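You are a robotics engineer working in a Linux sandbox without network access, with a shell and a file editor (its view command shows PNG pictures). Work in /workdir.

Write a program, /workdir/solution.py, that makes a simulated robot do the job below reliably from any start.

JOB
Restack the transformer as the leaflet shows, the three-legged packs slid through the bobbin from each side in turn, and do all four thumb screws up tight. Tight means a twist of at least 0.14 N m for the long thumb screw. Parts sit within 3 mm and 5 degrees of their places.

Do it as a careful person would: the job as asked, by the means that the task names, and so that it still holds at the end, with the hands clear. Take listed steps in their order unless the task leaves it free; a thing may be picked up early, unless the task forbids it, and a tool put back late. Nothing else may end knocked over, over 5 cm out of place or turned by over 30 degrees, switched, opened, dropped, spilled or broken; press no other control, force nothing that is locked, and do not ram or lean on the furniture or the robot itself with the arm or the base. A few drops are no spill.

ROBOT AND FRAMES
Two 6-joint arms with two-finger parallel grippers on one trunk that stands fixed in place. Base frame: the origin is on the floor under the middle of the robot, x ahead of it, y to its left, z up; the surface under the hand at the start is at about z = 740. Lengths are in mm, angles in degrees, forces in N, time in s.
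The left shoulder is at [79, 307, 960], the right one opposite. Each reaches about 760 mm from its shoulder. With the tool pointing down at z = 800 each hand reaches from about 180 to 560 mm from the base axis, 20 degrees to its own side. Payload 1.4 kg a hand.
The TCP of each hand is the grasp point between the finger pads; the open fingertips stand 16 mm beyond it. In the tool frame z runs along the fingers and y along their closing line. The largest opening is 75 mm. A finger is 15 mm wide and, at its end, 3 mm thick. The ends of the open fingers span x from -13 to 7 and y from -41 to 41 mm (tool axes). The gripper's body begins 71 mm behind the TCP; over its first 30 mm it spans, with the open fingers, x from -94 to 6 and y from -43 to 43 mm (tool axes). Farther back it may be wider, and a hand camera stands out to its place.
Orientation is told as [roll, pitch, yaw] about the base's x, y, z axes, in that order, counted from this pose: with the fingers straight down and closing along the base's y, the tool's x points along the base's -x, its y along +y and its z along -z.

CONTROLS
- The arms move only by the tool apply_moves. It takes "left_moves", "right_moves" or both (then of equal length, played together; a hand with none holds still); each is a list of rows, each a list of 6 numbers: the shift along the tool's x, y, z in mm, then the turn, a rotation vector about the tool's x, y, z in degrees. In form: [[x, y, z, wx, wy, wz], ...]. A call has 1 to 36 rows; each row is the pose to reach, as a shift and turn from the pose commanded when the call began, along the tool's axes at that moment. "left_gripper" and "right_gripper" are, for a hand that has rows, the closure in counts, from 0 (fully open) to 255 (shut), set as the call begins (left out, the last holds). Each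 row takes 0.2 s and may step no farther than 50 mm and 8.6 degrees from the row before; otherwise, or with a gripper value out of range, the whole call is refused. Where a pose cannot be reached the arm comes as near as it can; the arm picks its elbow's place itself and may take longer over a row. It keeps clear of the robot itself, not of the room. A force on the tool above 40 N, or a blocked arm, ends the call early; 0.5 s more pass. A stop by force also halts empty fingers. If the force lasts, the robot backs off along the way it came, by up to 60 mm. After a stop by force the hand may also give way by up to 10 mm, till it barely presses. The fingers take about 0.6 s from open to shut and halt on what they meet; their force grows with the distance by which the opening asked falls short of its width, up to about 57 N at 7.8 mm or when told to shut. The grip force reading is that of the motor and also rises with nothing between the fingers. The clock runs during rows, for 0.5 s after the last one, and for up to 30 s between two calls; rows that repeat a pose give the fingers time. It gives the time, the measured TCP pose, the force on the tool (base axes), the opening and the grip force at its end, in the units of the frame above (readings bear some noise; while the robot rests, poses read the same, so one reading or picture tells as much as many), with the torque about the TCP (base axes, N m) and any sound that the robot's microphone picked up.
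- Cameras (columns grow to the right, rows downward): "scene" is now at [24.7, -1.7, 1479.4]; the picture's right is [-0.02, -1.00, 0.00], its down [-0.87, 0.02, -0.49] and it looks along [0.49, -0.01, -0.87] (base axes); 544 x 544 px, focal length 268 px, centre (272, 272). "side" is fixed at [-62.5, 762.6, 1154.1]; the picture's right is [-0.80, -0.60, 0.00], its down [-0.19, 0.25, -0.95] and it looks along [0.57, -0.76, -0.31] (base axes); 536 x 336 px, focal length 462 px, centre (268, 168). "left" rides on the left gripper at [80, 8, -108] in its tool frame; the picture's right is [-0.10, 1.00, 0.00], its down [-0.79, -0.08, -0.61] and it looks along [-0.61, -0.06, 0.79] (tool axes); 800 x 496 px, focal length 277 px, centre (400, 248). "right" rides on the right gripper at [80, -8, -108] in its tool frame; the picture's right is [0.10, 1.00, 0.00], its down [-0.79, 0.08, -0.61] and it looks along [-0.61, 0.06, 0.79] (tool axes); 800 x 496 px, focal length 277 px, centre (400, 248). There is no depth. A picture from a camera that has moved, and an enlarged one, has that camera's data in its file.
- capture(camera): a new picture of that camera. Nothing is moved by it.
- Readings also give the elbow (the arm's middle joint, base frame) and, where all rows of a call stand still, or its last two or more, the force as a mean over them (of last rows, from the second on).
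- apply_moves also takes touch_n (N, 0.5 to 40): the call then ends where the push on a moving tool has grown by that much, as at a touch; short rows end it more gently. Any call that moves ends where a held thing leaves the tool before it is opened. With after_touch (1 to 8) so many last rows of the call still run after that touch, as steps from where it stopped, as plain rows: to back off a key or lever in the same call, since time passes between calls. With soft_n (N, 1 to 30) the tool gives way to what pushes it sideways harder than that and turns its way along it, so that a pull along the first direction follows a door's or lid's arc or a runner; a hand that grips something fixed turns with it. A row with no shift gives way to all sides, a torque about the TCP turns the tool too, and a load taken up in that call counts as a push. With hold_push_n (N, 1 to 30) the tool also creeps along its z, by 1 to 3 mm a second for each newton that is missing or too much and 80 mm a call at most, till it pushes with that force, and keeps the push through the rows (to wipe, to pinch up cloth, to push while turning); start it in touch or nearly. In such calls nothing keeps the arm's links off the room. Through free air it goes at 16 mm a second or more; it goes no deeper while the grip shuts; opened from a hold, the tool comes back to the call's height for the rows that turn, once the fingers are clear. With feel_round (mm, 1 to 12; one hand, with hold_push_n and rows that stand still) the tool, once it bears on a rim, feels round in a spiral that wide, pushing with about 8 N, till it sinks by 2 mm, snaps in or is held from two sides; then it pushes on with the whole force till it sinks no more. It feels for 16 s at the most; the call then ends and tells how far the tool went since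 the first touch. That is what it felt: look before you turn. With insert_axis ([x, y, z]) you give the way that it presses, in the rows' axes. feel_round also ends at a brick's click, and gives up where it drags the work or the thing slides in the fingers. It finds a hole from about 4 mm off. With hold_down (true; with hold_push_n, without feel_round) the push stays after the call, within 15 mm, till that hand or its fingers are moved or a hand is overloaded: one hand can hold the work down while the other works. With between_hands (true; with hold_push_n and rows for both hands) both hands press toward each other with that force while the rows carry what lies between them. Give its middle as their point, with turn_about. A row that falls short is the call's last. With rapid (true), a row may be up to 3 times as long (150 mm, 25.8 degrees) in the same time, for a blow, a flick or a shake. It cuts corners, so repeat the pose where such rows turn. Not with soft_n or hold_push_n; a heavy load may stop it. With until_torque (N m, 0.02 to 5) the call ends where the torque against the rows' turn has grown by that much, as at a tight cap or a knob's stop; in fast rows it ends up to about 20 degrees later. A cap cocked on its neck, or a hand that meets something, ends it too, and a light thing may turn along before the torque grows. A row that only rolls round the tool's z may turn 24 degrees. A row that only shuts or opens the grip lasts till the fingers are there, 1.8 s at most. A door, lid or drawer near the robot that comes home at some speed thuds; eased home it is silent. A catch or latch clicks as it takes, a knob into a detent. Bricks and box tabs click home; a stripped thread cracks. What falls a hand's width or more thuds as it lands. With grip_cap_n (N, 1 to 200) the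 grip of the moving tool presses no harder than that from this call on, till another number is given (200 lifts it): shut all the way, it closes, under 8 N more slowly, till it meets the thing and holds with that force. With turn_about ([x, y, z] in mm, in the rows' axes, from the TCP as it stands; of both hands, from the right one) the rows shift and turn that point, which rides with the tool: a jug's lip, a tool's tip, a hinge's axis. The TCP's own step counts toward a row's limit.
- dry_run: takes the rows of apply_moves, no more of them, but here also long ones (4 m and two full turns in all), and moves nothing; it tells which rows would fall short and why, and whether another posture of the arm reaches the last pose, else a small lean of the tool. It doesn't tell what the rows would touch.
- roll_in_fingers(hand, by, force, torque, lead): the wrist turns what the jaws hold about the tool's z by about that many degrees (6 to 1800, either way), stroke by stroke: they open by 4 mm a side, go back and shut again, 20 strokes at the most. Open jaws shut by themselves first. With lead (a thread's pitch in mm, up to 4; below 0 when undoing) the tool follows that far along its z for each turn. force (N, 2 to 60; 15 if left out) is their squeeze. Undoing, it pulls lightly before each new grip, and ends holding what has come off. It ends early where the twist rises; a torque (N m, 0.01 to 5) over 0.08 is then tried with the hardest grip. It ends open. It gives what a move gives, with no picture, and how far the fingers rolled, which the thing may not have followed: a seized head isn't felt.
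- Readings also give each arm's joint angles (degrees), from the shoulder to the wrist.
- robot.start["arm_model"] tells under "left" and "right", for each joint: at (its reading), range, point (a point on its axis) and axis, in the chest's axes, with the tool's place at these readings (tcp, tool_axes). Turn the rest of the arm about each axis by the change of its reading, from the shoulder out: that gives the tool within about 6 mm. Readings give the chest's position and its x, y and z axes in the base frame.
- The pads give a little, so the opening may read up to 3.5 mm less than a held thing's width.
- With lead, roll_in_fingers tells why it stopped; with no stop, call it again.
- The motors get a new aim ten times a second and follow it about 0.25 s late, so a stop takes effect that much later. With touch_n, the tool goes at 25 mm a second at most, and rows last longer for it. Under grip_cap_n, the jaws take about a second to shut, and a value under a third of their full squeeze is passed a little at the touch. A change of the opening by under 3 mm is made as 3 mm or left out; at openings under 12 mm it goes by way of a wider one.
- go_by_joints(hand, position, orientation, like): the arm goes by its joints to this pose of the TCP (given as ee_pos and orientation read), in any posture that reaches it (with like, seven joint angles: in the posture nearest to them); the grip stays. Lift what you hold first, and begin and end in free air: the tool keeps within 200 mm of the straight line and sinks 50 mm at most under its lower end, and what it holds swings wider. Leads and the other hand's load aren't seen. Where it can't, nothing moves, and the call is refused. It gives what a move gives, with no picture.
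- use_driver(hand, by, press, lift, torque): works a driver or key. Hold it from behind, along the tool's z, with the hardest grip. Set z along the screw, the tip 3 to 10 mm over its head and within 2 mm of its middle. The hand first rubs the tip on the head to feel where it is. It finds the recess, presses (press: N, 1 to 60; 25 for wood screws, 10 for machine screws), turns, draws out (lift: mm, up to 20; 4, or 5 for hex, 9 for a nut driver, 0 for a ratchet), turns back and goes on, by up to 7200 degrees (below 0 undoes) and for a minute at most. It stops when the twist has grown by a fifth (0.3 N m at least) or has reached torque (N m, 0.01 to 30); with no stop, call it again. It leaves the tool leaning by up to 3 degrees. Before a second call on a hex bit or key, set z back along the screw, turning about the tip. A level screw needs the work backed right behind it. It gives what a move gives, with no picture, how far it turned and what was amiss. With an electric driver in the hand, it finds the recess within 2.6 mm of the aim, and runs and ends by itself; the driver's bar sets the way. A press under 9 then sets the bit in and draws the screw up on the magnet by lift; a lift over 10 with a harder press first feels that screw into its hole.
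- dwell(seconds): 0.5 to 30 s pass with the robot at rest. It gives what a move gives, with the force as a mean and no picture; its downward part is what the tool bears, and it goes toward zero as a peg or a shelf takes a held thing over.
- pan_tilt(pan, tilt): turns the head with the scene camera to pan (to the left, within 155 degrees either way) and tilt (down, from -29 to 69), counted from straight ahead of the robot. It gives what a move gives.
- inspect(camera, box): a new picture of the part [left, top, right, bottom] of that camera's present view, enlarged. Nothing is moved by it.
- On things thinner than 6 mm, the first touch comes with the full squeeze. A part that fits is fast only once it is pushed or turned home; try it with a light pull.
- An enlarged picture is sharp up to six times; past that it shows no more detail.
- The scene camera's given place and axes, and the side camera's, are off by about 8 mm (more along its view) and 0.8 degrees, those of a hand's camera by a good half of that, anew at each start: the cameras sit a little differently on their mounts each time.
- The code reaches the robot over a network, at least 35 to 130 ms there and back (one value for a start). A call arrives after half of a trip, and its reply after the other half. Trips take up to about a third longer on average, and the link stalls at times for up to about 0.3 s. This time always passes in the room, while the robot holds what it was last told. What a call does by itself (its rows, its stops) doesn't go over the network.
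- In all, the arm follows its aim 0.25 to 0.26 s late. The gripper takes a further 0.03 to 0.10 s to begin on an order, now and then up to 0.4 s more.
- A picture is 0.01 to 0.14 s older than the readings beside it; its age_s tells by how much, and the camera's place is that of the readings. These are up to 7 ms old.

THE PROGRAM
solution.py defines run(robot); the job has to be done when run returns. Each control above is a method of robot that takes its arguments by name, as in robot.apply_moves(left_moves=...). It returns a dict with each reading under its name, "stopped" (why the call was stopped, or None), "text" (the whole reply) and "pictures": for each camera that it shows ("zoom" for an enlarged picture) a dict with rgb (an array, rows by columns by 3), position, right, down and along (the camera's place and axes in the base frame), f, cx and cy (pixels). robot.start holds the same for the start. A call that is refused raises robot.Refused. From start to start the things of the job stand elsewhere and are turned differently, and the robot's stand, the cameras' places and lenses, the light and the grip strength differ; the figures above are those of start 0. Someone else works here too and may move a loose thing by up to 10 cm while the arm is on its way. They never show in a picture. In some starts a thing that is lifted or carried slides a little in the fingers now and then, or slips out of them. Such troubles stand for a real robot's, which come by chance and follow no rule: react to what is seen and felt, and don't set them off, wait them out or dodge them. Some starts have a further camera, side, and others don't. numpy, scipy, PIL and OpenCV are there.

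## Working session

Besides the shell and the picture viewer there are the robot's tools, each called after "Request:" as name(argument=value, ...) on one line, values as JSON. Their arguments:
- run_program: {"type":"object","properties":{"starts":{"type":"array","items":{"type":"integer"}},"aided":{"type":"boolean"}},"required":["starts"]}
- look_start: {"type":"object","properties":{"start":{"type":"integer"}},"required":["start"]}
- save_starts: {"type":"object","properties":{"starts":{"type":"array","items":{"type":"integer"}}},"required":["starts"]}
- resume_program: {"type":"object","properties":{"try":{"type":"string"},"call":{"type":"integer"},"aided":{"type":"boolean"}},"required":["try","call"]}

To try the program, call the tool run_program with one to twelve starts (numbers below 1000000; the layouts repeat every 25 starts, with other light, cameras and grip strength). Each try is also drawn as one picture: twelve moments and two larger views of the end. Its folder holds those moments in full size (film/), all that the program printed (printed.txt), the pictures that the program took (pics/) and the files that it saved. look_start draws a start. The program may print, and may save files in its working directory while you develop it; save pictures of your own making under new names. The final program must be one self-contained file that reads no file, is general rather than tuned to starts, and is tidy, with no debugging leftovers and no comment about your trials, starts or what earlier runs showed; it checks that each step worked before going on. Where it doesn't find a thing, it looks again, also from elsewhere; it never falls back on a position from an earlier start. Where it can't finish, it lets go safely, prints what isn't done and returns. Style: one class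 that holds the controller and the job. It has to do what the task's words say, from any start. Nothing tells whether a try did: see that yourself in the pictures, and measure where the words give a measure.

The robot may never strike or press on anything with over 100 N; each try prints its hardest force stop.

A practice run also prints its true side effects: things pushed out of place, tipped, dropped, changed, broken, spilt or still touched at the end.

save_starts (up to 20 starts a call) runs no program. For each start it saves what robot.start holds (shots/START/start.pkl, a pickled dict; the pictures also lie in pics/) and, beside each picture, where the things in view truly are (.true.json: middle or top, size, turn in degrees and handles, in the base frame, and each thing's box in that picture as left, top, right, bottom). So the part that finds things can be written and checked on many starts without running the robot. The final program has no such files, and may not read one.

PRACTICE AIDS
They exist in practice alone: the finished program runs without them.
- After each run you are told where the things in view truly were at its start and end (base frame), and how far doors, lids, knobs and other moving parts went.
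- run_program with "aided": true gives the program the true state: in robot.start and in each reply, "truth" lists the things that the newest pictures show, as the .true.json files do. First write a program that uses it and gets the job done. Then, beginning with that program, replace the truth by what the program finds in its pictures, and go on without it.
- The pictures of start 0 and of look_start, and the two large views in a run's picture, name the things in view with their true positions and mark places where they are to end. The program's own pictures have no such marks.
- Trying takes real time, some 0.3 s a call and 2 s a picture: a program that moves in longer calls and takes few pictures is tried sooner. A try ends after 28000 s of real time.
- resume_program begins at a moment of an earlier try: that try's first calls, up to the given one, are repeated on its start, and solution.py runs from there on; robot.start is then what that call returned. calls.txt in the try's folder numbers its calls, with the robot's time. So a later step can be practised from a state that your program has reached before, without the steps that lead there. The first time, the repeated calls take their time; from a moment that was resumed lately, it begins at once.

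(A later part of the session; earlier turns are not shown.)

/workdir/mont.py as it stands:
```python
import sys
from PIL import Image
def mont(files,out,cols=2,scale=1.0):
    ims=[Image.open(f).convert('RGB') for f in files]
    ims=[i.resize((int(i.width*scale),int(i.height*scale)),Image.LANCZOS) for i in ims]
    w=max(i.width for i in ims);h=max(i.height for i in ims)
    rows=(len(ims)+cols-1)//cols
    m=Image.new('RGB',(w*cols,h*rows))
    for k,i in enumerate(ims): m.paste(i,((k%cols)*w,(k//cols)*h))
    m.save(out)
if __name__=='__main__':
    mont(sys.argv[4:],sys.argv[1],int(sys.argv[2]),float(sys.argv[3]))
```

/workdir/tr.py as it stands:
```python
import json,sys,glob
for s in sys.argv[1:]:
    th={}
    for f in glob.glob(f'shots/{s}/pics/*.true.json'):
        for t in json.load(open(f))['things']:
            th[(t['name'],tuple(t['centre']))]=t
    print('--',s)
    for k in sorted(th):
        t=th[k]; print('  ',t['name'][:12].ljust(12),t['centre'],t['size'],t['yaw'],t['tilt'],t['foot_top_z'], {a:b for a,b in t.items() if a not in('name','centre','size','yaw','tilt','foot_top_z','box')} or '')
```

View /workdir/tmp/a.png

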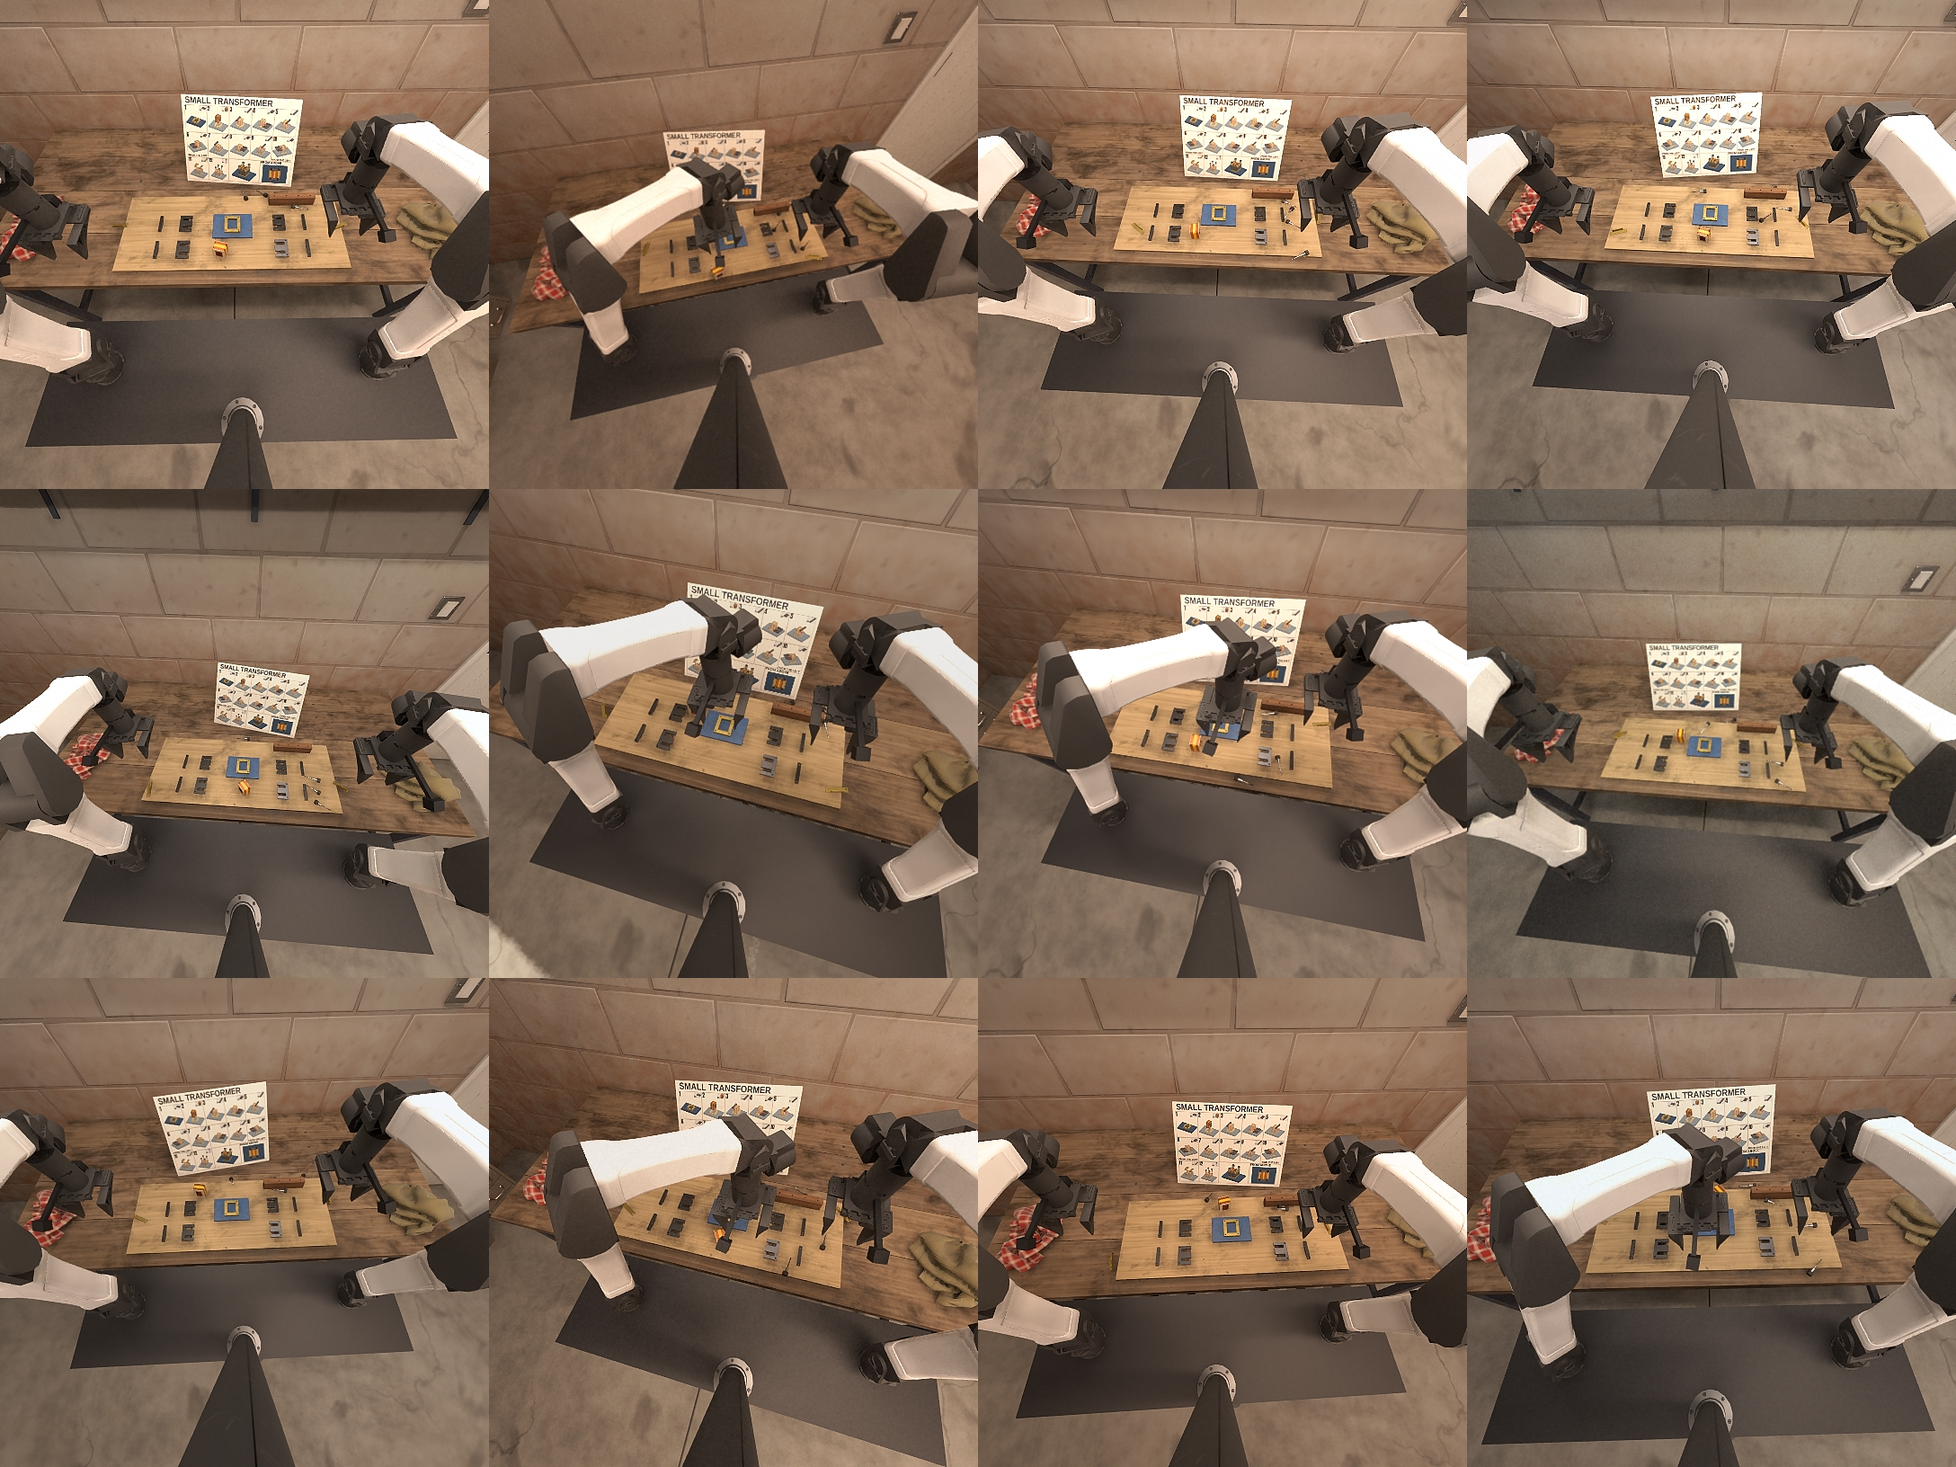

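```bash
cd /workdir; python3 tr.py 7 8 9 10 11 | grep -v -e straight -e three; grep -o '"name": "transformer[^"]*"' -h shots/*/pics/*.true.json | sort | uniq -c; python3 - <<'E'
import pickle
for s in range(12):
    d=pickle.load(open(f'shots/{s}/start.pkl','rb'))
    print(s,d['head pan, tilt'] if 'head pan, tilt' in d else None,d['left_ee_pos'],d['left_orientation'],d['right_ee_pos'],d['chest position'],{k:(v['rgb'].shape[:2],round(v['f'],1),v['cx'],v['cy']) for k,v in d['pictures'].items()}, d['pictures']['scene']['position'])
print(d.keys()); print(d['pictures']['left'].keys())
E
python3 -c "import cv2,scipy,numpy;print(cv2.__version__,scipy.__version__,numpy.__version__)"; python3 -c "import matplotlib"; python3 -c "import mujoco"; which gcc
```

```text
-- 7
   clamp bracke [548.0, 464.0, 759.0] [15.0, 66.0, 14.0] 39.0 0 [752.0, 766.0] 
   clamp bracke [564.0, -322.0, 756.0] [15.0, 66.0, 14.0] 153.0 16 [740.0, 772.0] 
   long thumb s [362.0, -229.0, 758.0] [18.0, 18.0, 66.0] 178.0 83 [743.0, 773.0] 
   long thumb s [456.0, -207.0, 758.0] [18.0, 18.0, 66.0] 9.0 83 [743.0, 773.0] 
   long thumb s [612.0, 90.0, 758.0] [18.0, 18.0, 66.0] 86.0 83 [743.0, 773.0] 
   long thumb s [666.0, -23.0, 752.0] [18.0, 18.0, 66.0] 35.0 96 [738.0, 766.0] 
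   transformer  [500.0, 80.0, 766.0] [780.0, 310.0, 53.0] -90.0 0 [740.0, 793.0] 
   wound bobbin [545.0, 184.0, 779.0] [32.0, 43.0, 54.0] -85.0 0 [752.0, 805.0] 
-- 8
   clamp bracke [388.0, 393.0, 759.0] [15.0, 66.0, 14.0] 154.0 0 [752.0, 766.0] 
   clamp bracke [455.0, -380.0, 747.0] [15.0, 66.0, 14.0] 81.0 90 [740.0, 755.0] 
   long thumb s [494.0, -170.0, 758.0] [18.0, 18.0, 66.0] 140.0 83 [743.0, 773.0] 
   long thumb s [543.0, 26.0, 763.0] [18.0, 18.0, 66.0] -36.0 118 [737.0, 790.0] 
   long thumb s [556.0, -268.0, 754.0] [18.0, 18.0, 66.0] -114.0 99 [738.0, 770.0] 
   transformer  [410.0, 30.0, 763.0] [140.0, 100.0, 22.0] -90.0 0 [752.0, 774.0] 
   transformer  [400.0, 30.0, 766.0] [780.0, 310.0, 53.0] -90.0 0 [740.0, 793.0] 
   wound bobbin [492.0, 157.0, 779.0] [32.0, 43.0, 54.0] -8.0 0 [752.0, 805.0] 
-- 9
   clamp bracke [348.0, 496.0, 759.0] [15.0, 66.0, 14.0] -30.0 0 [752.0, 766.0] 
   clamp bracke [508.0, -256.0, 759.0] [15.0, 66.0, 14.0] 135.0 0 [752.0, 766.0] 
   long thumb s [274.0, -95.0, 758.0] [18.0, 18.0, 66.0] -75.0 83 [743.0, 773.0] 
   long thumb s [389.0, -198.0, 758.0] [18.0, 18.0, 66.0] -74.0 83 [743.0, 773.0] 
   transformer  [410.0, 130.0, 763.0] [140.0, 100.0, 22.0] -90.0 0 [752.0, 774.0] 
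   transformer  [400.0, 130.0, 766.0] [780.0, 310.0, 53.0] -90.0 0 [740.0, 793.0] 
   wound bobbin [308.0, 133.0, 779.0] [32.0, 43.0, 54.0] -60.0 0 [752.0, 805.0] 
-- 10
   clamp bracke [310.0, 349.0, 747.0] [15.0, 66.0, 14.0] -82.0 90 [740.0, 755.0] 
   clamp bracke [410.0, -427.0, 759.0] [15.0, 66.0, 14.0] 100.0 0 [752.0, 766.0] 
   long thumb s [490.0, -262.0, 758.0] [18.0, 18.0, 66.0] 18.0 83 [743.0, 773.0] 
   long thumb s [499.0, -287.0, 761.0] [18.0, 18.0, 66.0] 56.0 76 [743.0, 780.0] 
   long thumb s [527.0, -384.0, 758.0] [18.0, 18.0, 66.0] 99.0 83 [743.0, 773.0] 
   long thumb s [564.0, 5.0, 753.0] [18.0, 18.0, 66.0] -28.0 70 [733.0, 773.0] 
   transformer  [400.0, -70.0, 766.0] [780.0, 310.0, 53.0] -90.0 0 [740.0, 793.0] 
   wound bobbin [507.0, -50.0, 779.0] [32.0, 43.0, 54.0] -167.0 0 [752.0, 805.0] 
-- 11
   clamp bracke [481.0, 369.0, 759.0] [15.0, 66.0, 14.0] -22.0 0 [752.0, 766.0] 
   clamp bracke [565.0, -382.0, 759.0] [15.0, 66.0, 14.0] 75.0 0 [752.0, 766.0] 
   long thumb s [297.0, -326.0, 754.0] [18.0, 18.0, 66.0] 92.0 100 [739.0, 770.0] 
   long thumb s [439.0, -328.0, 758.0] [18.0, 18.0, 66.0] 27.0 83 [743.0, 773.0] 
   long thumb s [534.0, -234.0, 758.0] [18.0, 18.0, 66.0] -86.0 82 [744.0, 772.0] 
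   long thumb s [623.0, -150.0, 746.0] [18.0, 18.0, 66.0] 22.0 83 [731.0, 761.0] 
   transformer  [460.0, -20.0, 763.0] [140.0, 100.0, 22.0] -90.0 0 [752.0, 774.0] 
   wound bobbin [561.0, -42.0, 779.0] [32.0, 43.0, 54.0] 127.0 0 [752.0, 805.0] 
     28 "name": "transformer foot"
     28 "name": "transformer parts board"
0 [-1.3, 60.9] [292.3, 407.5, 968.7] [0.3, 0.5, 0.5] [345.0, -261.0, 971.5] [-0.1, -0.0, 960.0] {'scene': ((544, 544), 267.5, 272.0, 272.0), 'right': ((496, 800), 277.1, 400.0, 248.0), 'left': ((496, 800), 277.1, 400.0, 248.0), 'side': ((336, 536), 461.6, 268.0, 168.0)} [  24.7   -1.7 1479.4]
1 [-11.8, 62.3] [272.8, -12.9, 972.2] [-0.7, 0.1, -0.4] [246.3, -308.7, 971.0] [0.1, 0.1, 960.0] {'scene': ((544, 544), 206.1, 272.0, 272.0), 'right': ((496, 800), 277.1, 400.0, 248.0), 'left': ((496, 800), 277.1, 400.0, 248.0), 'side': ((336, 536), 455.7, 268.0, 168.0)} [  21.4  -14.1 1477.7]
2 [2.4, 64.0] [296.6, 398.4, 969.4] [0.2, 0.6, 0.6] [312.2, -241.4, 1008.6] [0.1, 0.1, 959.8] {'scene': ((544, 544), 235.4, 272.0, 272.0), 'right': ((496, 800), 277.1, 400.0, 248.0), 'left': ((496, 800), 277.1, 400.0, 248.0), 'side': ((336, 536), 461.6, 268.0, 168.0)} [  20.5    2.7 1475.6]
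3 [3.8, 63.0] [298.6, 395.0, 968.8] [0.5, 0.5, 0.5] [340.6, -256.3, 1012.4] [-0.0, 0.0, 960.1] {'scene': ((544, 544), 241.5, 272.0, 272.0), 'right': ((496, 800), 277.1, 400.0, 248.0), 'left': ((496, 800), 277.1, 400.0, 248.0), 'side': ((336, 536), 461.6, 268.0, 168.0)} [  21.7    4.5 1476.8]
4 [4.7, 52.3] [309.8, 365.0, 993.1] [0.3, 0.6, 0.6] [261.5, -339.1, 1013.8] [-0.0, 0.0, 960.1] {'scene': ((544, 544), 206.8, 272.0, 272.0), 'right': ((496, 800), 277.1, 400.0, 248.0), 'left': ((496, 800), 277.1, 400.0, 248.0), 'side': ((336, 536), 446.6, 268.0, 168.0)} [  34.9    6.7 1490.8]
5 [15.2, 62.8] [311.3, 120.2, 971.6] [-0.7, 0.0, -0.5] [306.2, -134.0, 992.5] [-0.0, -0.0, 959.9] {'scene': ((544, 544), 275.4, 272.0, 272.0), 'right': ((496, 800), 277.1, 400.0, 248.0), 'left': ((496, 800), 277.1, 400.0, 248.0), 'side': ((336, 536), 397.1, 268.0, 168.0)} [  19.8   18.  1477.1]
6 [9.9, 64.0] [268.9, 46.9, 972.1] [-0.6, 0.0, -0.7] [344.3, -193.2, 971.7] [0.1, 0.1, 960.2] {'scene': ((544, 544), 243.6, 272.0, 272.0), 'right': ((496, 800), 277.1, 400.0, 248.0), 'left': ((496, 800), 277.1, 400.0, 248.0), 'side': ((336, 536), 461.6, 268.0, 168.0)} [  19.5   11.4 1475.7]
7 [5.8, 53.5] [271.4, 445.3, 1019.3] [0.4, 0.2, 0.5] [335.8, -208.5, 992.3] [-0.0, 0.1, 960.1] {'scene': ((544, 544), 226.9, 272.0, 272.0), 'right': ((496, 800), 277.1, 400.0, 248.0), 'left': ((496, 800), 277.1, 400.0, 248.0), 'side': ((336, 536), 461.6, 268.0, 168.0)} [  33.4    8.1 1489.1]
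8 [-2.1, 64.5] [298.5, 394.6, 970.0] [0.2, 0.6, 0.6] [291.0, -269.6, 1010.1] [-0.0, 0.1, 960.1] {'scene': ((544, 544), 221.7, 272.0, 272.0), 'right': ((496, 800), 277.1, 400.0, 248.0), 'left': ((496, 800), 277.1, 400.0, 248.0), 'side': ((336, 536), 461.6, 268.0, 168.0)} [  19.7   -2.4 1475. ]
9 [13.5, 64.1] [266.2, 61.5, 971.6] [-0.5, 0.0, -0.4] [290.0, -166.5, 1007.2] [-0.2, 0.0, 959.8] {'scene': ((544, 544), 257.0, 272.0, 272.0), 'right': ((496, 800), 277.1, 400.0, 248.0), 'left': ((496, 800), 277.1, 400.0, 248.0), 'side': ((336, 536), 408.1, 268.0, 168.0)} [  18.6   15.5 1475.6]
10 [-3.1, 60.7] [314.2, 347.2, 968.4] [0.4, 0.6, 0.6] [275.6, -283.1, 971.0] [0.1, 0.1, 960.2] {'scene': ((544, 544), 255.9, 272.0, 272.0), 'right': ((496, 800), 277.1, 400.0, 248.0), 'left': ((496, 800), 277.1, 400.0, 248.0), 'side': ((336, 536), 461.6, 268.0, 168.0)} [  25.7   -3.8 1478. ]
11 [-1.7, 59.4] [272.3, 16.6, 972.3] [-0.6, 0.1, -0.6] [304.8, -254.5, 971.2] [-0.1, 0.0, 959.9] {'scene': ((544, 544), 280.9, 272.0, 272.0), 'right': ((496, 800), 277.1, 400.0, 248.0), 'left': ((496, 800), 277.1, 400.0, 248.0), 'side': ((336, 536), 461.6, 268.0, 168.0)} [  26.6   -2.1 1481.3]
dict_keys(['stopped', 'text', 'clock', 'left_ee_pos', 'left_orientation', 'left_wrist_force', 'left_torque', 'left_opening', 'left_grip_force', 'left_joint angles', 'left_elbow', 'right_ee_pos', 'right_orientation', 'right_wrist_force', 'right_torque', 'right_opening', 'right_grip_force', 'right_joint angles', 'right_elbow', 'chest position', 'chest axes', 'head pan, tilt', 'pictures', 'arm_model'])
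dict_keys(['position', 'right', 'down', 'along', 'f', 'cx', 'cy', 'age_s', 'rgb'])
4.12.0 1.16.1 2.3.5Traceback (most recent call last):
  File "<string>", line 1, in <module>
    import matplotlib
ModuleNotFoundError: No module named 'matplotlib'
which: no gcc in (/usr/local/sbin:/usr/local/bin:/usr/sbin:/usr/bin:/sbin:/bin)
```

```bash
cd /workdir; cat > solution.py <<'E'
import numpy as np, time
from scipy.spatial.transform import Rotation as Rot
def run(robot):
    t=time.time()
    r=robot.apply_moves(right_moves=[[0,0,0,0,0,0]]*2)
    print(time.time()-t, r['text'], list(r['pictures']) if 'pictures' in r else None, r.keys())
    print(robot.dry_run(right_moves=[[-150,290,130,0,0,0],[-800,0,0,0,0,0]])['text'])
    t=time.time()
    r=robot.apply_moves(right_moves=[[-155*k/12,290*k/12,130*k/12,0,0,0] for k in range(1,13)])
    print(time.time()-t, r['text'])
    for i in range(3):
        t=time.time()
        r=robot.dwell(seconds=0.5); print(time.time()-t,r['clock'],r['right_ee_pos'],r['right_orientation'])
    t=time.time()
    r=robot.capture(camera='right'); print(time.time()-t, r['text'])
    t=time.time()
    r=robot.inspect(camera='right',box=[250,100,550,330]); print(time.time()-t, r['text'], r['pictures']['zoom']['rgb'].shape)
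    r=robot.inspect(camera='right',box=[0,0,800,496]); print(r['text'], r['pictures']['zoom']['rgb'].shape)
    r=robot.inspect(camera='right',box=[300,150,500,274]); print(r['text'], r['pictures']['zoom']['rgb'].shape)
    r=robot.inspect(camera='scene',box=[200,160,340,300])
    for ax in range(3):
      for sg in (1,-1):
        for i in range(10):
            row=[0]*6; row[ax]=sg*1.0
            r=robot.apply_moves(right_moves=[row])
            print(ax,sg,r['clock'],r['right_ee_pos'],r['right_orientation'],r['right_wrist_force'],r['right_joint angles'])
    r=robot.apply_moves(right_moves=[[0]*6]*5,right_gripper=255); print(r['text'])
    r=robot.inspect(camera='right',box=[300,150,500,274])
    r=robot.capture(camera='right')
    print(time.time()-t)
E
```

```text
(no output)
```

Request:
run_program(starts=[0])

```text
start 0: the program ran to its end; ended at 55 s after 74 calls; force stops 0; side effects: none; picture: runs/003_start0/film.png
truly, at the start (base frame, mm): wound bobbin middle [403.0, 68.0, 779.0], turned -15.0 degrees; straight core pack middle [415.0, 285.0, 763.0], turned -90.0 degrees; three-legged core pack middle [415.0, -135.0, 763.0], turned -90.0 degrees; straight core pack middle [415.0, -225.0, 763.0], turned -90.0 degrees; three-legged core pack middle [415.0, 195.0, 763.0], turned 90.0 degrees; straight core pack middle [520.0, 285.0, 763.0], turned -90.0 degrees; three-legged core pack middle [520.0, -135.0, 763.0], turned -90.0 degrees; straight core pack middle [520.0, -225.0, 763.0], turned -90.0 degrees; three-legged core pack middle [520.0, 195.0, 763.0], turned 90.0 degrees; clamp bracket middle [506.0, -349.0, 759.0], turned -158.0 degrees; clamp bracket middle [526.0, 440.0, 754.0], turned 172.0 degrees;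 long thumb screw middle [669.0, -81.0, 753.0], turned 0.0 degrees; long thumb screw middle [645.0, -159.0, 758.0], turned -40.0 degrees; long thumb screw middle [659.0, -13.0, 754.0], turned -26.0 degrees; long thumb screw middle [588.0, -223.0, 758.0], turned -163.0 degrees; transformer parts board middle [500.0, 30.0, 766.0], turned -90.0 degrees
truly, at the end (base frame, mm): wound bobbin middle [403.0, 68.0, 779.0], turned -15.0 degrees; straight core pack middle [415.0, 285.0, 763.0], turned -90.0 degrees; three-legged core pack middle [415.0, -135.0, 763.0], turned -90.0 degrees; straight core pack middle [415.0, -225.0, 763.0], turned -90.0 degrees; three-legged core pack middle [415.0, 195.0, 763.0], turned 90.0 degrees; straight core pack middle [520.0, 285.0, 763.0], turned -90.0 degrees; three-legged core pack middle [520.0, -135.0, 763.0], turned -90.0 degrees; straight core pack middle [520.0, -225.0, 763.0], turned -90.0 degrees; three-legged core pack middle [520.0, 195.0, 763.0], turned 90.0 degrees; clamp bracket middle [506.0, -349.0, 759.0], turned -158.0 degrees; clamp bracket middle [526.0, 440.0, 754.0], turned 172.0 degrees; long thumb screw middle [669.0, -81.0, 753.0], turned 0.0 degrees; long thumb screw middle [645.0, -159.0, 758.0], turned -40.0 degrees; long thumb screw middle [659.0, -13.0, 754.0], turned -26.0 degrees; long thumb screw middle [588.0, -223.0, 758.0], turned -163.0 degrees; transformer foot middle [510.0, 30.0, 763.0], turned -90.0 degrees
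8, 89.3, 29.8]
2 1 42.3 [457.4, -43.5, 870.2] [1.0, -0.2, 0.2] [1.9, 1.3, 0.7] [29.9, 64.3, 0.0, 31.2, 83.8, 89.3, 29.8]
2 1 43.1 [456.1, -44.2, 866.4] [0.8, 0.1, 0.2] [3.6, 1.5, -0.2] [29.9, 64.3, 0.0, 32.2, 83.2, 89.3, 29.8]
2 1 43.8 [455.7, -44.9, 864.7] [0.7, 0.2, 0.1] [1.6, 1.7, -0.8] [29.9, 64.1, 0.0, 32.9, 82.8, 89.3, 29.8]
2 1 44.6 [456.4, -44.2, 865.2] [0.8, 0.1, 0.1] [-0.4, -0.5, -0.4] [29.9, 64.1, 0.0, 32.7, 82.8, 89.3, 29.8]
2 1 45.3 [457.7, -43.7, 866.2] [1.0, -0.2, 0.1] [-3.3, -1.6, -1.2] [29.9, 64.2, 0.0, 32.4, 82.8, 89.3, 29.8]
2 -1 46.1 [457.2, -43.9, 866.0] [0.9, -0.1, 0.1] [1.0, 1.8, 0.5] [29.9, 64.2, 0.0, 32.5, 82.8, 89.3, 29.8]
2 -1 46.8 [457.2, -44.0, 866.0] [0.9, -0.1, 0.1] [1.6, 1.7, 0.4] [29.9, 64.2, 0.0, 32.5, 82.8, 89.3, 29.8]
2 -1 47.6 [459.1, -42.9, 868.4] [1.2, -0.6, 0.1] [-2.9, -1.3, -0.9] [29.9, 64.2, 0.0, 31.8, 82.9, 89.3, 29.8]
2 -1 48.4 [458.9, -43.0, 868.6] [1.2, -0.6, 0.1] [-1.8, -0.7, -0.7] [29.9, 64.2, 0.0, 31.8, 83.0, 89.3, 29.8]
2 -1 49.1 [458.9, -43.2, 870.2] [1.2, -0.7, 0.1] [0.4, 0.5, 0.1] [29.9, 64.1, 0.0, 31.4, 83.2, 89.3, 29.8]
2 -1 49.9 [460.0, -42.7, 873.0] [1.4, -0.9, 0.1] [-3.6, -2.3, -0.7] [29.9, 64.2, 0.0, 30.6, 83.7, 89.3, 29.8]
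2 -1 50.6 [459.2, -42.7, 873.6] [1.3, -0.8, 0.2] [-2.8, -2.5, -0.5] [29.9, 64.3, 0.0, 30.3, 84.1, 89.3, 29.8]
2 -1 51.5 [459.4, -42.9, 874.6] [1.3, -0.8, 0.1] [-3.0, -1.6, 0.6] [29.9, 64.3, 0.0, 30.0, 84.3, 89.3, 29.8]
2 -1 52.2 [459.0, -42.9, 874.8] [1.3, -0.8, 0.1] [-0.7, -0.9, -0.6] [29.9, 64.3, 0.0, 30.0, 84.4, 89.3, 29.8]
2 -1 53.0 [459.7, -42.8, 876.5] [1.3, -0.9, 0.1] [-4.3, -1.6, -0.3] [29.9, 64.8, 0.0, 28.7, 85.1, 89.3, 29.8]
clock: 54.9
left_ee_pos: [292.2, 407.6, 968.6]
left_orientation: [0.3, 0.5, 0.5]
left_wrist_force: [-0.1, -0.4, 0.0]
left_mean force: [-0.02, -0.07, 0.01]
left_torque: [-0.02, -0.02, -0.02]
left_opening: 74.9
left_grip_force: 0.0
left_joint angles: [-21.1, 5.7, 0.0, 101.2, 73.5, 90.5, -20.5]
left_elbow: [102.8, 317.0, 1223.1]
right_ee_pos: [459.0, -43.1, 876.1]
right_orientation: [1.2, -0.7, 0.2]
right_wrist_force: [-2.2, -0.8, -0.9]
right_mean force: [-1.93, -0.8, -0.48]
right_torque: [0.02, 0.04, 0.0]
right_opening: 0.0
right_grip_force: 38.0
right_joint angles: [29.9, 64.9, 0.0, 28.7, 85.3, 89.3, 29.7]
right_elbow: [285.0, -171.0, 1071.9]
right joints allow a turn about the tool's z of: [90.0, -10.0]
chest position: [-0.1, -0.0, 960.0]
chest axes: [[1.0, 0.0, 0.0], [0.0, 1.0, 0.0], [0.0, 0.0, 1.0]]
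head pan, tilt: [-1.3, 60.9]
88.90381455421448
```

```bash
cd /workdir; grep -v '^left' runs/003_start0/printed.txt | cut -c1-330 | head -125; ls runs/003_start0/pics | wc -l;  ls runs/003_start0/pics | head -40; head -8 runs/003_start0/calls.txt | cut -c1-200
```

```text
1.5593879222869873 clock: 1.0
right_ee_pos: [345.1, -261.0, 971.5]
right_orientation: [0.5, -0.3, 0.4]
right_wrist_force: [-0.4, -0.6, -0.4]
right_mean force: [-0.37, -0.01, 0.09]
right_torque: [0.01, 0.02, 0.0]
right_opening: 74.9
right_grip_force: 0.0
right_joint angles: [6.6, 12.7, 0.0, 92.3, 74.7, 89.6, 6.1]
right_elbow: [138.0, -291.2, 1217.9]
right joints allow a turn about the tool's z of: [110.0, -130.0]
chest position: [-0.1, -0.0, 960.0]
chest axes: [[1.0, 0.0, 0.0], [0.0, 1.0, 0.0], [0.0, 0.0, 1.0]]
head pan, tilt: [-1.3, 60.9] [] dict_keys(['stopped', 'text', 'clock', 'left_ee_pos', 'left_orientation', 'left_wrist_force', 'left_mean force', 'left_torque', 'left_opening', 'left_grip_force', 'left_joint angles', 'left_elbow', 'right_ee_pos', 'right_orientation', 'right_wrist_force', 'right_mean force', 'right_torque', 'right
right hand would fall short: row 1, 2 (row 1: joint 4 at its end (1 is at the shoulder); short by 83.0 mm and 0.0 degrees; no clear posture reaches the last pose from here)
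3.177802085876465 clock: 3.6
right_ee_pos: [460.6, -41.6, 874.2]
right_orientation: [1.2, -0.6, 1.0]
right_wrist_force: [1.5, 0.9, 0.1]
right_torque: [0.01, -0.03, 0.01]
right_opening: 74.9
right_grip_force: 0.1
right_joint angles: [30.0, 66.8, 0.0, 25.2, 86.8, 89.2, 29.0]
right_elbow: [287.8, -168.8, 1064.1]
right hand out of reach, approached as far as the arm can: row 10 (row 10: joint 4 at its end (1 is at the shoulder); short by 32.0 mm and 0.0 degrees)
right joints allow a turn about the tool's z of: [90.0, 0.0]
chest position: [-0.1, -0.0, 960.0]
chest axes: [[1.0, 0.0, 0.0], [0.0, 1.0, 0.0], [0.0, 0.0, 1.0]]
head pan, tilt: [-1.3, 60.9]
1.5475118160247803 4.7 [460.2, -41.8, 874.2] [1.2, -0.5, 1.0]
1.527233600616455 5.7 [460.2, -41.9, 874.2] [1.2, -0.5, 1.0]
2.4085474014282227 6.7 [460.2, -41.9, 874.2] [1.2, -0.5, 1.0]
1.4116735458374023 taken
1.1039276123046875 2.16 times; it has an f, cx and cy of its own (496, 800, 3)
1.00 times; it has an f, cx and cy of its own (496, 800, 3)
4.00 times; it has an f, cx and cy of its own (496, 800, 3)
0 1 7.8 [454.9, -44.7, 873.1] [0.6, 0.4, 1.0] [4.5, 2.1, -0.1] [30.0, 65.4, 0.0, 28.5, 86.2, 89.2, 29.0]
0 1 8.5 [455.0, -44.2, 873.4] [0.7, 0.2, 1.0] [3.4, 2.5, 0.1] [30.1, 65.0, 0.0, 29.3, 85.6, 89.2, 29.1]
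0 1 9.3 [453.6, -44.3, 873.1] [0.7, 0.3, 1.0] [3.9, 1.1, 0.2] [30.1, 64.1, 0.0, 31.1, 84.8, 89.2, 29.2]
0 1 10.1 [452.5, -44.9, 872.5] [0.7, 0.3, 0.9] [4.0, 2.7, 0.7] [30.1, 63.2, 0.0, 32.9, 83.8, 89.2, 29.2]
0 1 11.0 [450.7, -44.8, 873.5] [0.7, 0.3, 0.9] [-1.1, 0.1, -0.1] [30.2, 62.1, 0.0, 34.9, 82.9, 89.2, 29.3]
0 1 11.8 [450.3, -44.4, 873.1] [0.7, 0.3, 0.9] [5.0, 1.7, 0.0] [30.3, 62.1, 0.0, 35.0, 82.8, 89.2, 29.4]
0 1 12.5 [448.8, -45.0, 872.8] [0.7, 0.3, 0.9] [4.0, 2.3, 0.3] [30.3, 61.3, 0.0, 36.6, 82.1, 89.2, 29.4]
0 1 13.3 [448.3, -44.0, 873.4] [0.8, 0.2, 0.9] [4.4, 1.8, 0.3] [30.4, 61.0, 0.0, 36.9, 81.9, 89.2, 29.5]
0 1 14.0 [447.1, -45.3, 873.1] [0.7, 0.3, 0.9] [4.3, 2.8, 0.7] [30.4, 60.5, 0.0, 38.0, 81.4, 89.2, 29.5]
0 1 14.8 [446.2, -45.4, 873.6] [0.7, 0.3, 0.9] [4.3, 2.4, 0.1] [30.4, 59.9, 0.0, 39.0, 81.0, 89.2, 29.5]
0 -1 15.5 [448.6, -43.8, 874.9] [1.1, -0.3, 0.9] [-2.0, -1.1, -1.6] [30.5, 60.0, 0.0, 38.5, 80.8, 89.2, 29.5]
0 -1 16.3 [450.3, -42.8, 877.2] [1.3, -0.7, 0.9] [-3.8, -1.6, 0.0] [30.5, 60.0, 0.0, 37.8, 80.9, 89.2, 29.5]
0 -1 17.0 [451.9, -43.2, 877.8] [1.3, -0.8, 0.8] [-3.2, -2.4, -0.1] [30.3, 60.6, 0.0, 36.6, 81.5, 89.2, 29.5]
0 -1 17.8 [453.3, -42.8, 877.7] [1.4, -0.9, 0.8] [-3.7, -2.9, -0.2] [30.3, 61.3, 0.0, 35.2, 82.0, 89.2, 29.5]
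0 -1 18.5 [453.7, -43.0, 877.4] [1.3, -0.8, 0.7] [-3.7, -2.6, -0.1] [30.2, 61.6, 0.0, 34.7, 82.3, 89.2, 29.5]
0 -1 19.3 [454.8, -43.0, 877.0] [1.3, -0.8, 0.6] [-3.5, -2.1, -0.6] [30.2, 62.2, 0.0, 33.7, 82.8, 89.2, 29.5]
0 -1 20.0 [456.5, -42.3, 877.9] [1.4, -0.9, 0.6] [-2.9, -2.0, 0.2] [30.1, 62.8, 0.0, 32.3, 83.4, 89.2, 29.5]
0 -1 21.0 [456.7, -42.2, 877.6] [1.3, -0.8, 0.6] [-4.9, -0.9, -1.2] [30.1, 63.4, 0.0, 31.3, 84.0, 89.2, 29.5]
0 -1 21.7 [458.6, -41.8, 877.1] [1.4, -0.9, 0.6] [-2.7, -2.0, 0.1] [30.1, 64.5, 0.0, 29.2, 84.9, 89.3, 29.5]
0 -1 22.5 [458.2, -42.0, 877.1] [1.3, -0.8, 0.6] [-3.3, -1.8, 0.1] [30.1, 64.5, 0.0, 29.2, 85.0, 89.3, 29.5]
1 1 23.2 [458.6, -41.8, 876.9] [1.3, -0.8, 0.6] [-3.0, -2.2, -1.6] [30.1, 64.8, 0.0, 28.6, 85.3, 89.3, 29.5]
1 1 24.0 [459.2, -40.6, 876.6] [1.3, -0.9, 0.6] [-2.7, -1.9, -0.6] [30.1, 65.6, 0.0, 27.2, 85.9, 89.3, 29.5]
1 1 24.7 [458.3, -40.6, 877.2] [1.3, -0.7, 0.7] [-3.2, -1.4, -0.1] [30.2, 65.6, 0.0, 27.0, 86.2, 89.3, 29.5]
1 1 25.7 [459.7, -38.6, 877.3] [1.4, -0.9, 0.8] [-1.8, -2.1, 0.2] [30.3, 66.7, 0.0, 24.7, 87.1, 89.3, 29.5]
1 1 26.4 [458.4, -39.0, 876.2] [1.1, -0.5, 0.8] [0.1, 0.5, -0.2] [30.4, 67.1, 0.0, 24.1, 87.7, 89.3, 29.5]
1 1 27.2 [458.8, -36.9, 876.9] [1.3, -0.9, 0.9] [-2.2, -1.7, -0.1] [30.5, 67.5, 0.0, 23.3, 87.8, 89.3, 29.6]
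1 1 27.9 [458.5, -37.0, 877.1] [1.3, -0.8, 0.9] [-2.1, -0.8, 1.1] [30.5, 67.5, 0.0, 23.2, 88.0, 89.3, 29.6]
1 1 28.7 [459.0, -36.0, 876.8] [1.3, -0.8, 0.9] [-2.0, -0.8, 0.2] [30.6, 68.0, 0.0, 22.2, 88.4, 89.3, 29.7]
1 1 29.4 [458.9, -36.0, 876.8] [1.3, -0.8, 0.9] [-1.8, -1.7, -0.6] [30.6, 68.0, 0.0, 22.2, 88.4, 89.3, 29.7]
1 1 30.2 [453.9, -36.8, 872.4] [0.7, 0.2, 0.8] [3.2, 1.2, -0.4] [30.8, 67.1, 0.0, 25.3, 87.5, 89.3, 30.0]
1 -1 30.9 [454.9, -36.2, 872.1] [0.9, 0.0, 0.8] [2.9, 1.8, -1.1] [30.8, 67.1, 0.0, 25.3, 87.1, 89.3, 30.0]
1 -1 31.7 [455.8, -36.5, 873.6] [1.0, -0.3, 0.7] [-0.6, 0.3, -1.1] [30.7, 66.9, 0.0, 25.4, 87.0, 89.3, 30.0]
1 -1 32.5 [454.9, -37.4, 873.0] [0.9, 0.0, 0.7] [3.7, 1.3, 0.0] [30.7, 66.8, 0.0, 25.8, 87.0, 89.3, 30.0]
1 -1 33.2 [455.8, -38.2, 872.6] [0.8, 0.0, 0.6] [3.7, 1.4, -0.4] [30.6, 66.7, 0.0, 26.0, 86.8, 89.3, 30.0]
1 -1 34.0 [455.1, -39.0, 873.2] [0.8, 0.0, 0.5] [3.7, 3.3, 0.1] [30.5, 66.2, 0.0, 27.0, 86.4, 89.3, 30.0]
1 -1 34.7 [456.2, -38.9, 873.5] [0.9, -0.2, 0.5] [-0.4, -0.1, -0.8] [30.5, 66.2, 0.0, 26.8, 86.4, 89.3, 30.0]
1 -1 35.5 [457.0, -39.6, 875.7] [1.1, -0.5, 0.4] [-2.8, -1.5, -0.1] [30.4, 65.7, 0.0, 27.2, 86.1, 89.3, 30.0]
1 -1 36.2 [455.4, -41.9, 872.3] [0.7, 0.3, 0.2] [3.3, 2.0, -1.5] [30.2, 66.0, 0.0, 27.5, 86.5, 89.3, 30.0]
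1 -1 37.0 [456.4, -42.9, 873.1] [0.8, 0.1, 0.1] [4.0, 2.3, -0.2] [30.0, 65.8, 0.0, 27.6, 86.3, 89.3, 29.9]
1 -1 37.7 [455.6, -44.4, 873.5] [0.7, 0.3, 0.1] [3.3, 2.4, 1.2] [29.9, 65.2, 0.0, 28.8, 85.9, 89.3, 29.8]
2 1 38.5 [455.6, -44.1, 872.0] [0.7, 0.2, 0.2] [3.4, 2.2, -0.6] [30.0, 64.9, 0.0, 29.8, 85.2, 89.3, 29.8]
2 1 39.2 [455.9, -44.8, 871.3] [0.7, 0.2, 0.1] [-0.4, -0.5, -0.5] [29.9, 64.6, 0.0, 30.3, 84.8, 89.3, 29.8]
2 1 40.1 [455.4, -44.7, 870.0] [0.7, 0.3, 0.1] [3.6, 2.8, -0.2] [29.9, 64.6, 0.0, 30.8, 84.5, 89.3, 29.8]
2 1 40.8 [455.4, -44.5, 868.8] [0.7, 0.2, 0.2] [4.4, 1.8, 0.0] [29.9, 64.2, 0.0, 31.7, 83.9, 89.3, 29.8]
2 1 41.6 [457.6, -43.5, 870.6] [1.0, -0.3, 0.2] [-2.2, -0.7, -1.2] [29.9, 64.3, 0.0, 31.1, 83.8, 89.3, 29.8]
2 1 42.3 [457.4, -43.5, 870.2] [1.0, -0.2, 0.2] [1.9, 1.3, 0.7] [29.9, 64.3, 0.0, 31.2, 83.8, 89.3, 29.8]
2 1 43.1 [456.1, -44.2, 866.4] [0.8, 0.1, 0.2] [3.6, 1.5, -0.2] [29.9, 64.3, 0.0, 32.2, 83.2, 89.3, 29.8]
2 1 43.8 [455.7, -44.9, 864.7] [0.7, 0.2, 0.1] [1.6, 1.7, -0.8] [29.9, 64.1, 0.0, 32.9, 82.8, 89.3, 29.8]
2 1 44.6 [456.4, -44.2, 865.2] [0.8, 0.1, 0.1] [-0.4, -0.5, -0.4] [29.9, 64.1, 0.0, 32.7, 82.8, 89.3, 29.8]
2 1 45.3 [457.7, -43.7, 866.2] [1.0, -0.2, 0.1] [-3.3, -1.6, -1.2] [29.9, 64.2, 0.0, 32.4, 82.8, 89.3, 29.8]
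2 -1 46.1 [457.2, -43.9, 866.0] [0.9, -0.1, 0.1] [1.0, 1.8, 0.5] [29.9, 64.2, 0.0, 32.5, 82.8, 89.3, 29.8]
2 -1 46.8 [457.2, -44.0, 866.0] [0.9, -0.1, 0.1] [1.6, 1.7, 0.4] [29.9, 64.2, 0.0, 32.5, 82.8, 89.3, 29.8]
2 -1 47.6 [459.1, -42.9, 868.4] [1.2, -0.6, 0.1] [-2.9, -1.3, -0.9] [29.9, 64.2, 0.0, 31.8, 82.9, 89.3, 29.8]
2 -1 48.4 [458.9, -43.0, 868.6] [1.2, -0.6, 0.1] [-1.8, -0.7, -0.7] [29.9, 64.2, 0.0, 31.8, 83.0, 89.3, 29.8]
2 -1 49.1 [458.9, -43.2, 870.2] [1.2, -0.7, 0.1] [0.4, 0.5, 0.1] [29.9, 64.1, 0.0, 31.4, 83.2, 89.3, 29.8]
2 -1 49.9 [460.0, -42.7, 873.0] [1.4, -0.9, 0.1] [-3.6, -2.3, -0.7] [29.9, 64.2, 0.0, 30.6, 83.7, 89.3, 29.8]
2 -1 50.6 [459.2, -42.7, 873.6] [1.3, -0.8, 0.2] [-2.8, -2.5, -0.5] [29.9, 64.3, 0.0, 30.3, 84.1, 89.3, 29.8]
2 -1 51.5 [459.4, -42.9, 874.6] [1.3, -0.8, 0.1] [-3.0, -1.6, 0.6] [29.9, 64.3, 0.0, 30.0, 84.3, 89.3, 29.8]
2 -1 52.2 [459.0, -42.9, 874.8] [1.3, -0.8, 0.1] [-0.7, -0.9, -0.6] [29.9, 64.3, 0.0, 30.0, 84.4, 89.3, 29.8]
2 -1 53.0 [459.7, -42.8, 876.5] [1.3, -0.9, 0.1] [-4.3, -1.6, -0.3] [29.9, 64.8, 0.0, 28.7, 85.1, 89.3, 29.8]
clock: 54.9
right_ee_pos: [459.0, -43.1, 876.1]
right_orientation: [1.2, -0.7, 0.2]
right_wrist_force: [-2.2, -0.8, -0.9]
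right_mean force: [-1.93, -0.8, -0.48]
right_torque: [0.02, 0.04, 0.0]
right_opening: 0.0
right_grip_force: 38.0
right_joint angles: [29.9, 64.9, 0.0, 28.7, 85.3, 89.3, 29.7]
right_elbow: [285.0, -171.0, 1071.9]
right joints allow a turn about the tool's z of: [90.0, -10.0]
chest position: [-0.1, -0.0, 960.0]
chest axes: [[1.0, 0.0, 0.0], [0.0, 1.0, 0.0], [0.0, 0.0, 1.0]]
head pan, tilt: [-1.3, 60.9]
88.90381455421448
22
000_left.json
000_left.png
000_right.json
000_right.png
000_scene.json
000_scene.png
000_side.json
000_side.png
008_right.json
008_right.png
009_zoom.json
009_zoom.png
010_zoom.json
010_zoom.png
011_zoom.json
011_zoom.png
012_zoom.json
012_zoom.png
083_zoom.json
083_zoom.png
084_right.json
084_right.png
1 1.0 s apply_moves
2 1.1 s dry_run
3 3.6 s apply_moves
4 4.7 s dwell
5 5.7 s dwell
6 6.7 s dwell
7 6.8 s capture
8 6.8 s inspect
```

```bash
cd /workdir; P=runs/003_start0/pics; python3 mont.py tmp/a.png 2 1 $P/008_right.png $P/009_zoom.png $P/011_zoom.png $P/083_zoom.png $P/084_right.png $P/012_zoom.png; cat $P/008_right.json $P/009_zoom.json $P/011_zoom.json
```

```text
{"position": [379.8, -53.6, 980.5], "right": [-0.1141, 0.9933, 0.0183], "down": [0.7801, 0.0782, 0.6208], "along": [0.6152, 0.0852, -0.7838], "f": 277.1, "cx": 400.0, "cy": 248.0, "age_s": 0.041}{"position": [379.8, -53.6, 980.5], "right": [-0.1141, 0.9933, 0.0183], "down": [0.7801, 0.0782, 0.6208], "along": [0.6152, 0.0852, -0.7838], "f": 597.6, "cx": 400.0, "cy": 319.2, "age_s": 0.035}{"position": [379.8, -53.6, 980.5], "right": [-0.1141, 0.9933, 0.0183], "down": [0.7801, 0.0782, 0.6208], "along": [0.6152, 0.0852, -0.7838], "f": 1108.5, "cx": 400.0, "cy": 392.0, "age_s": 0.032}
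```

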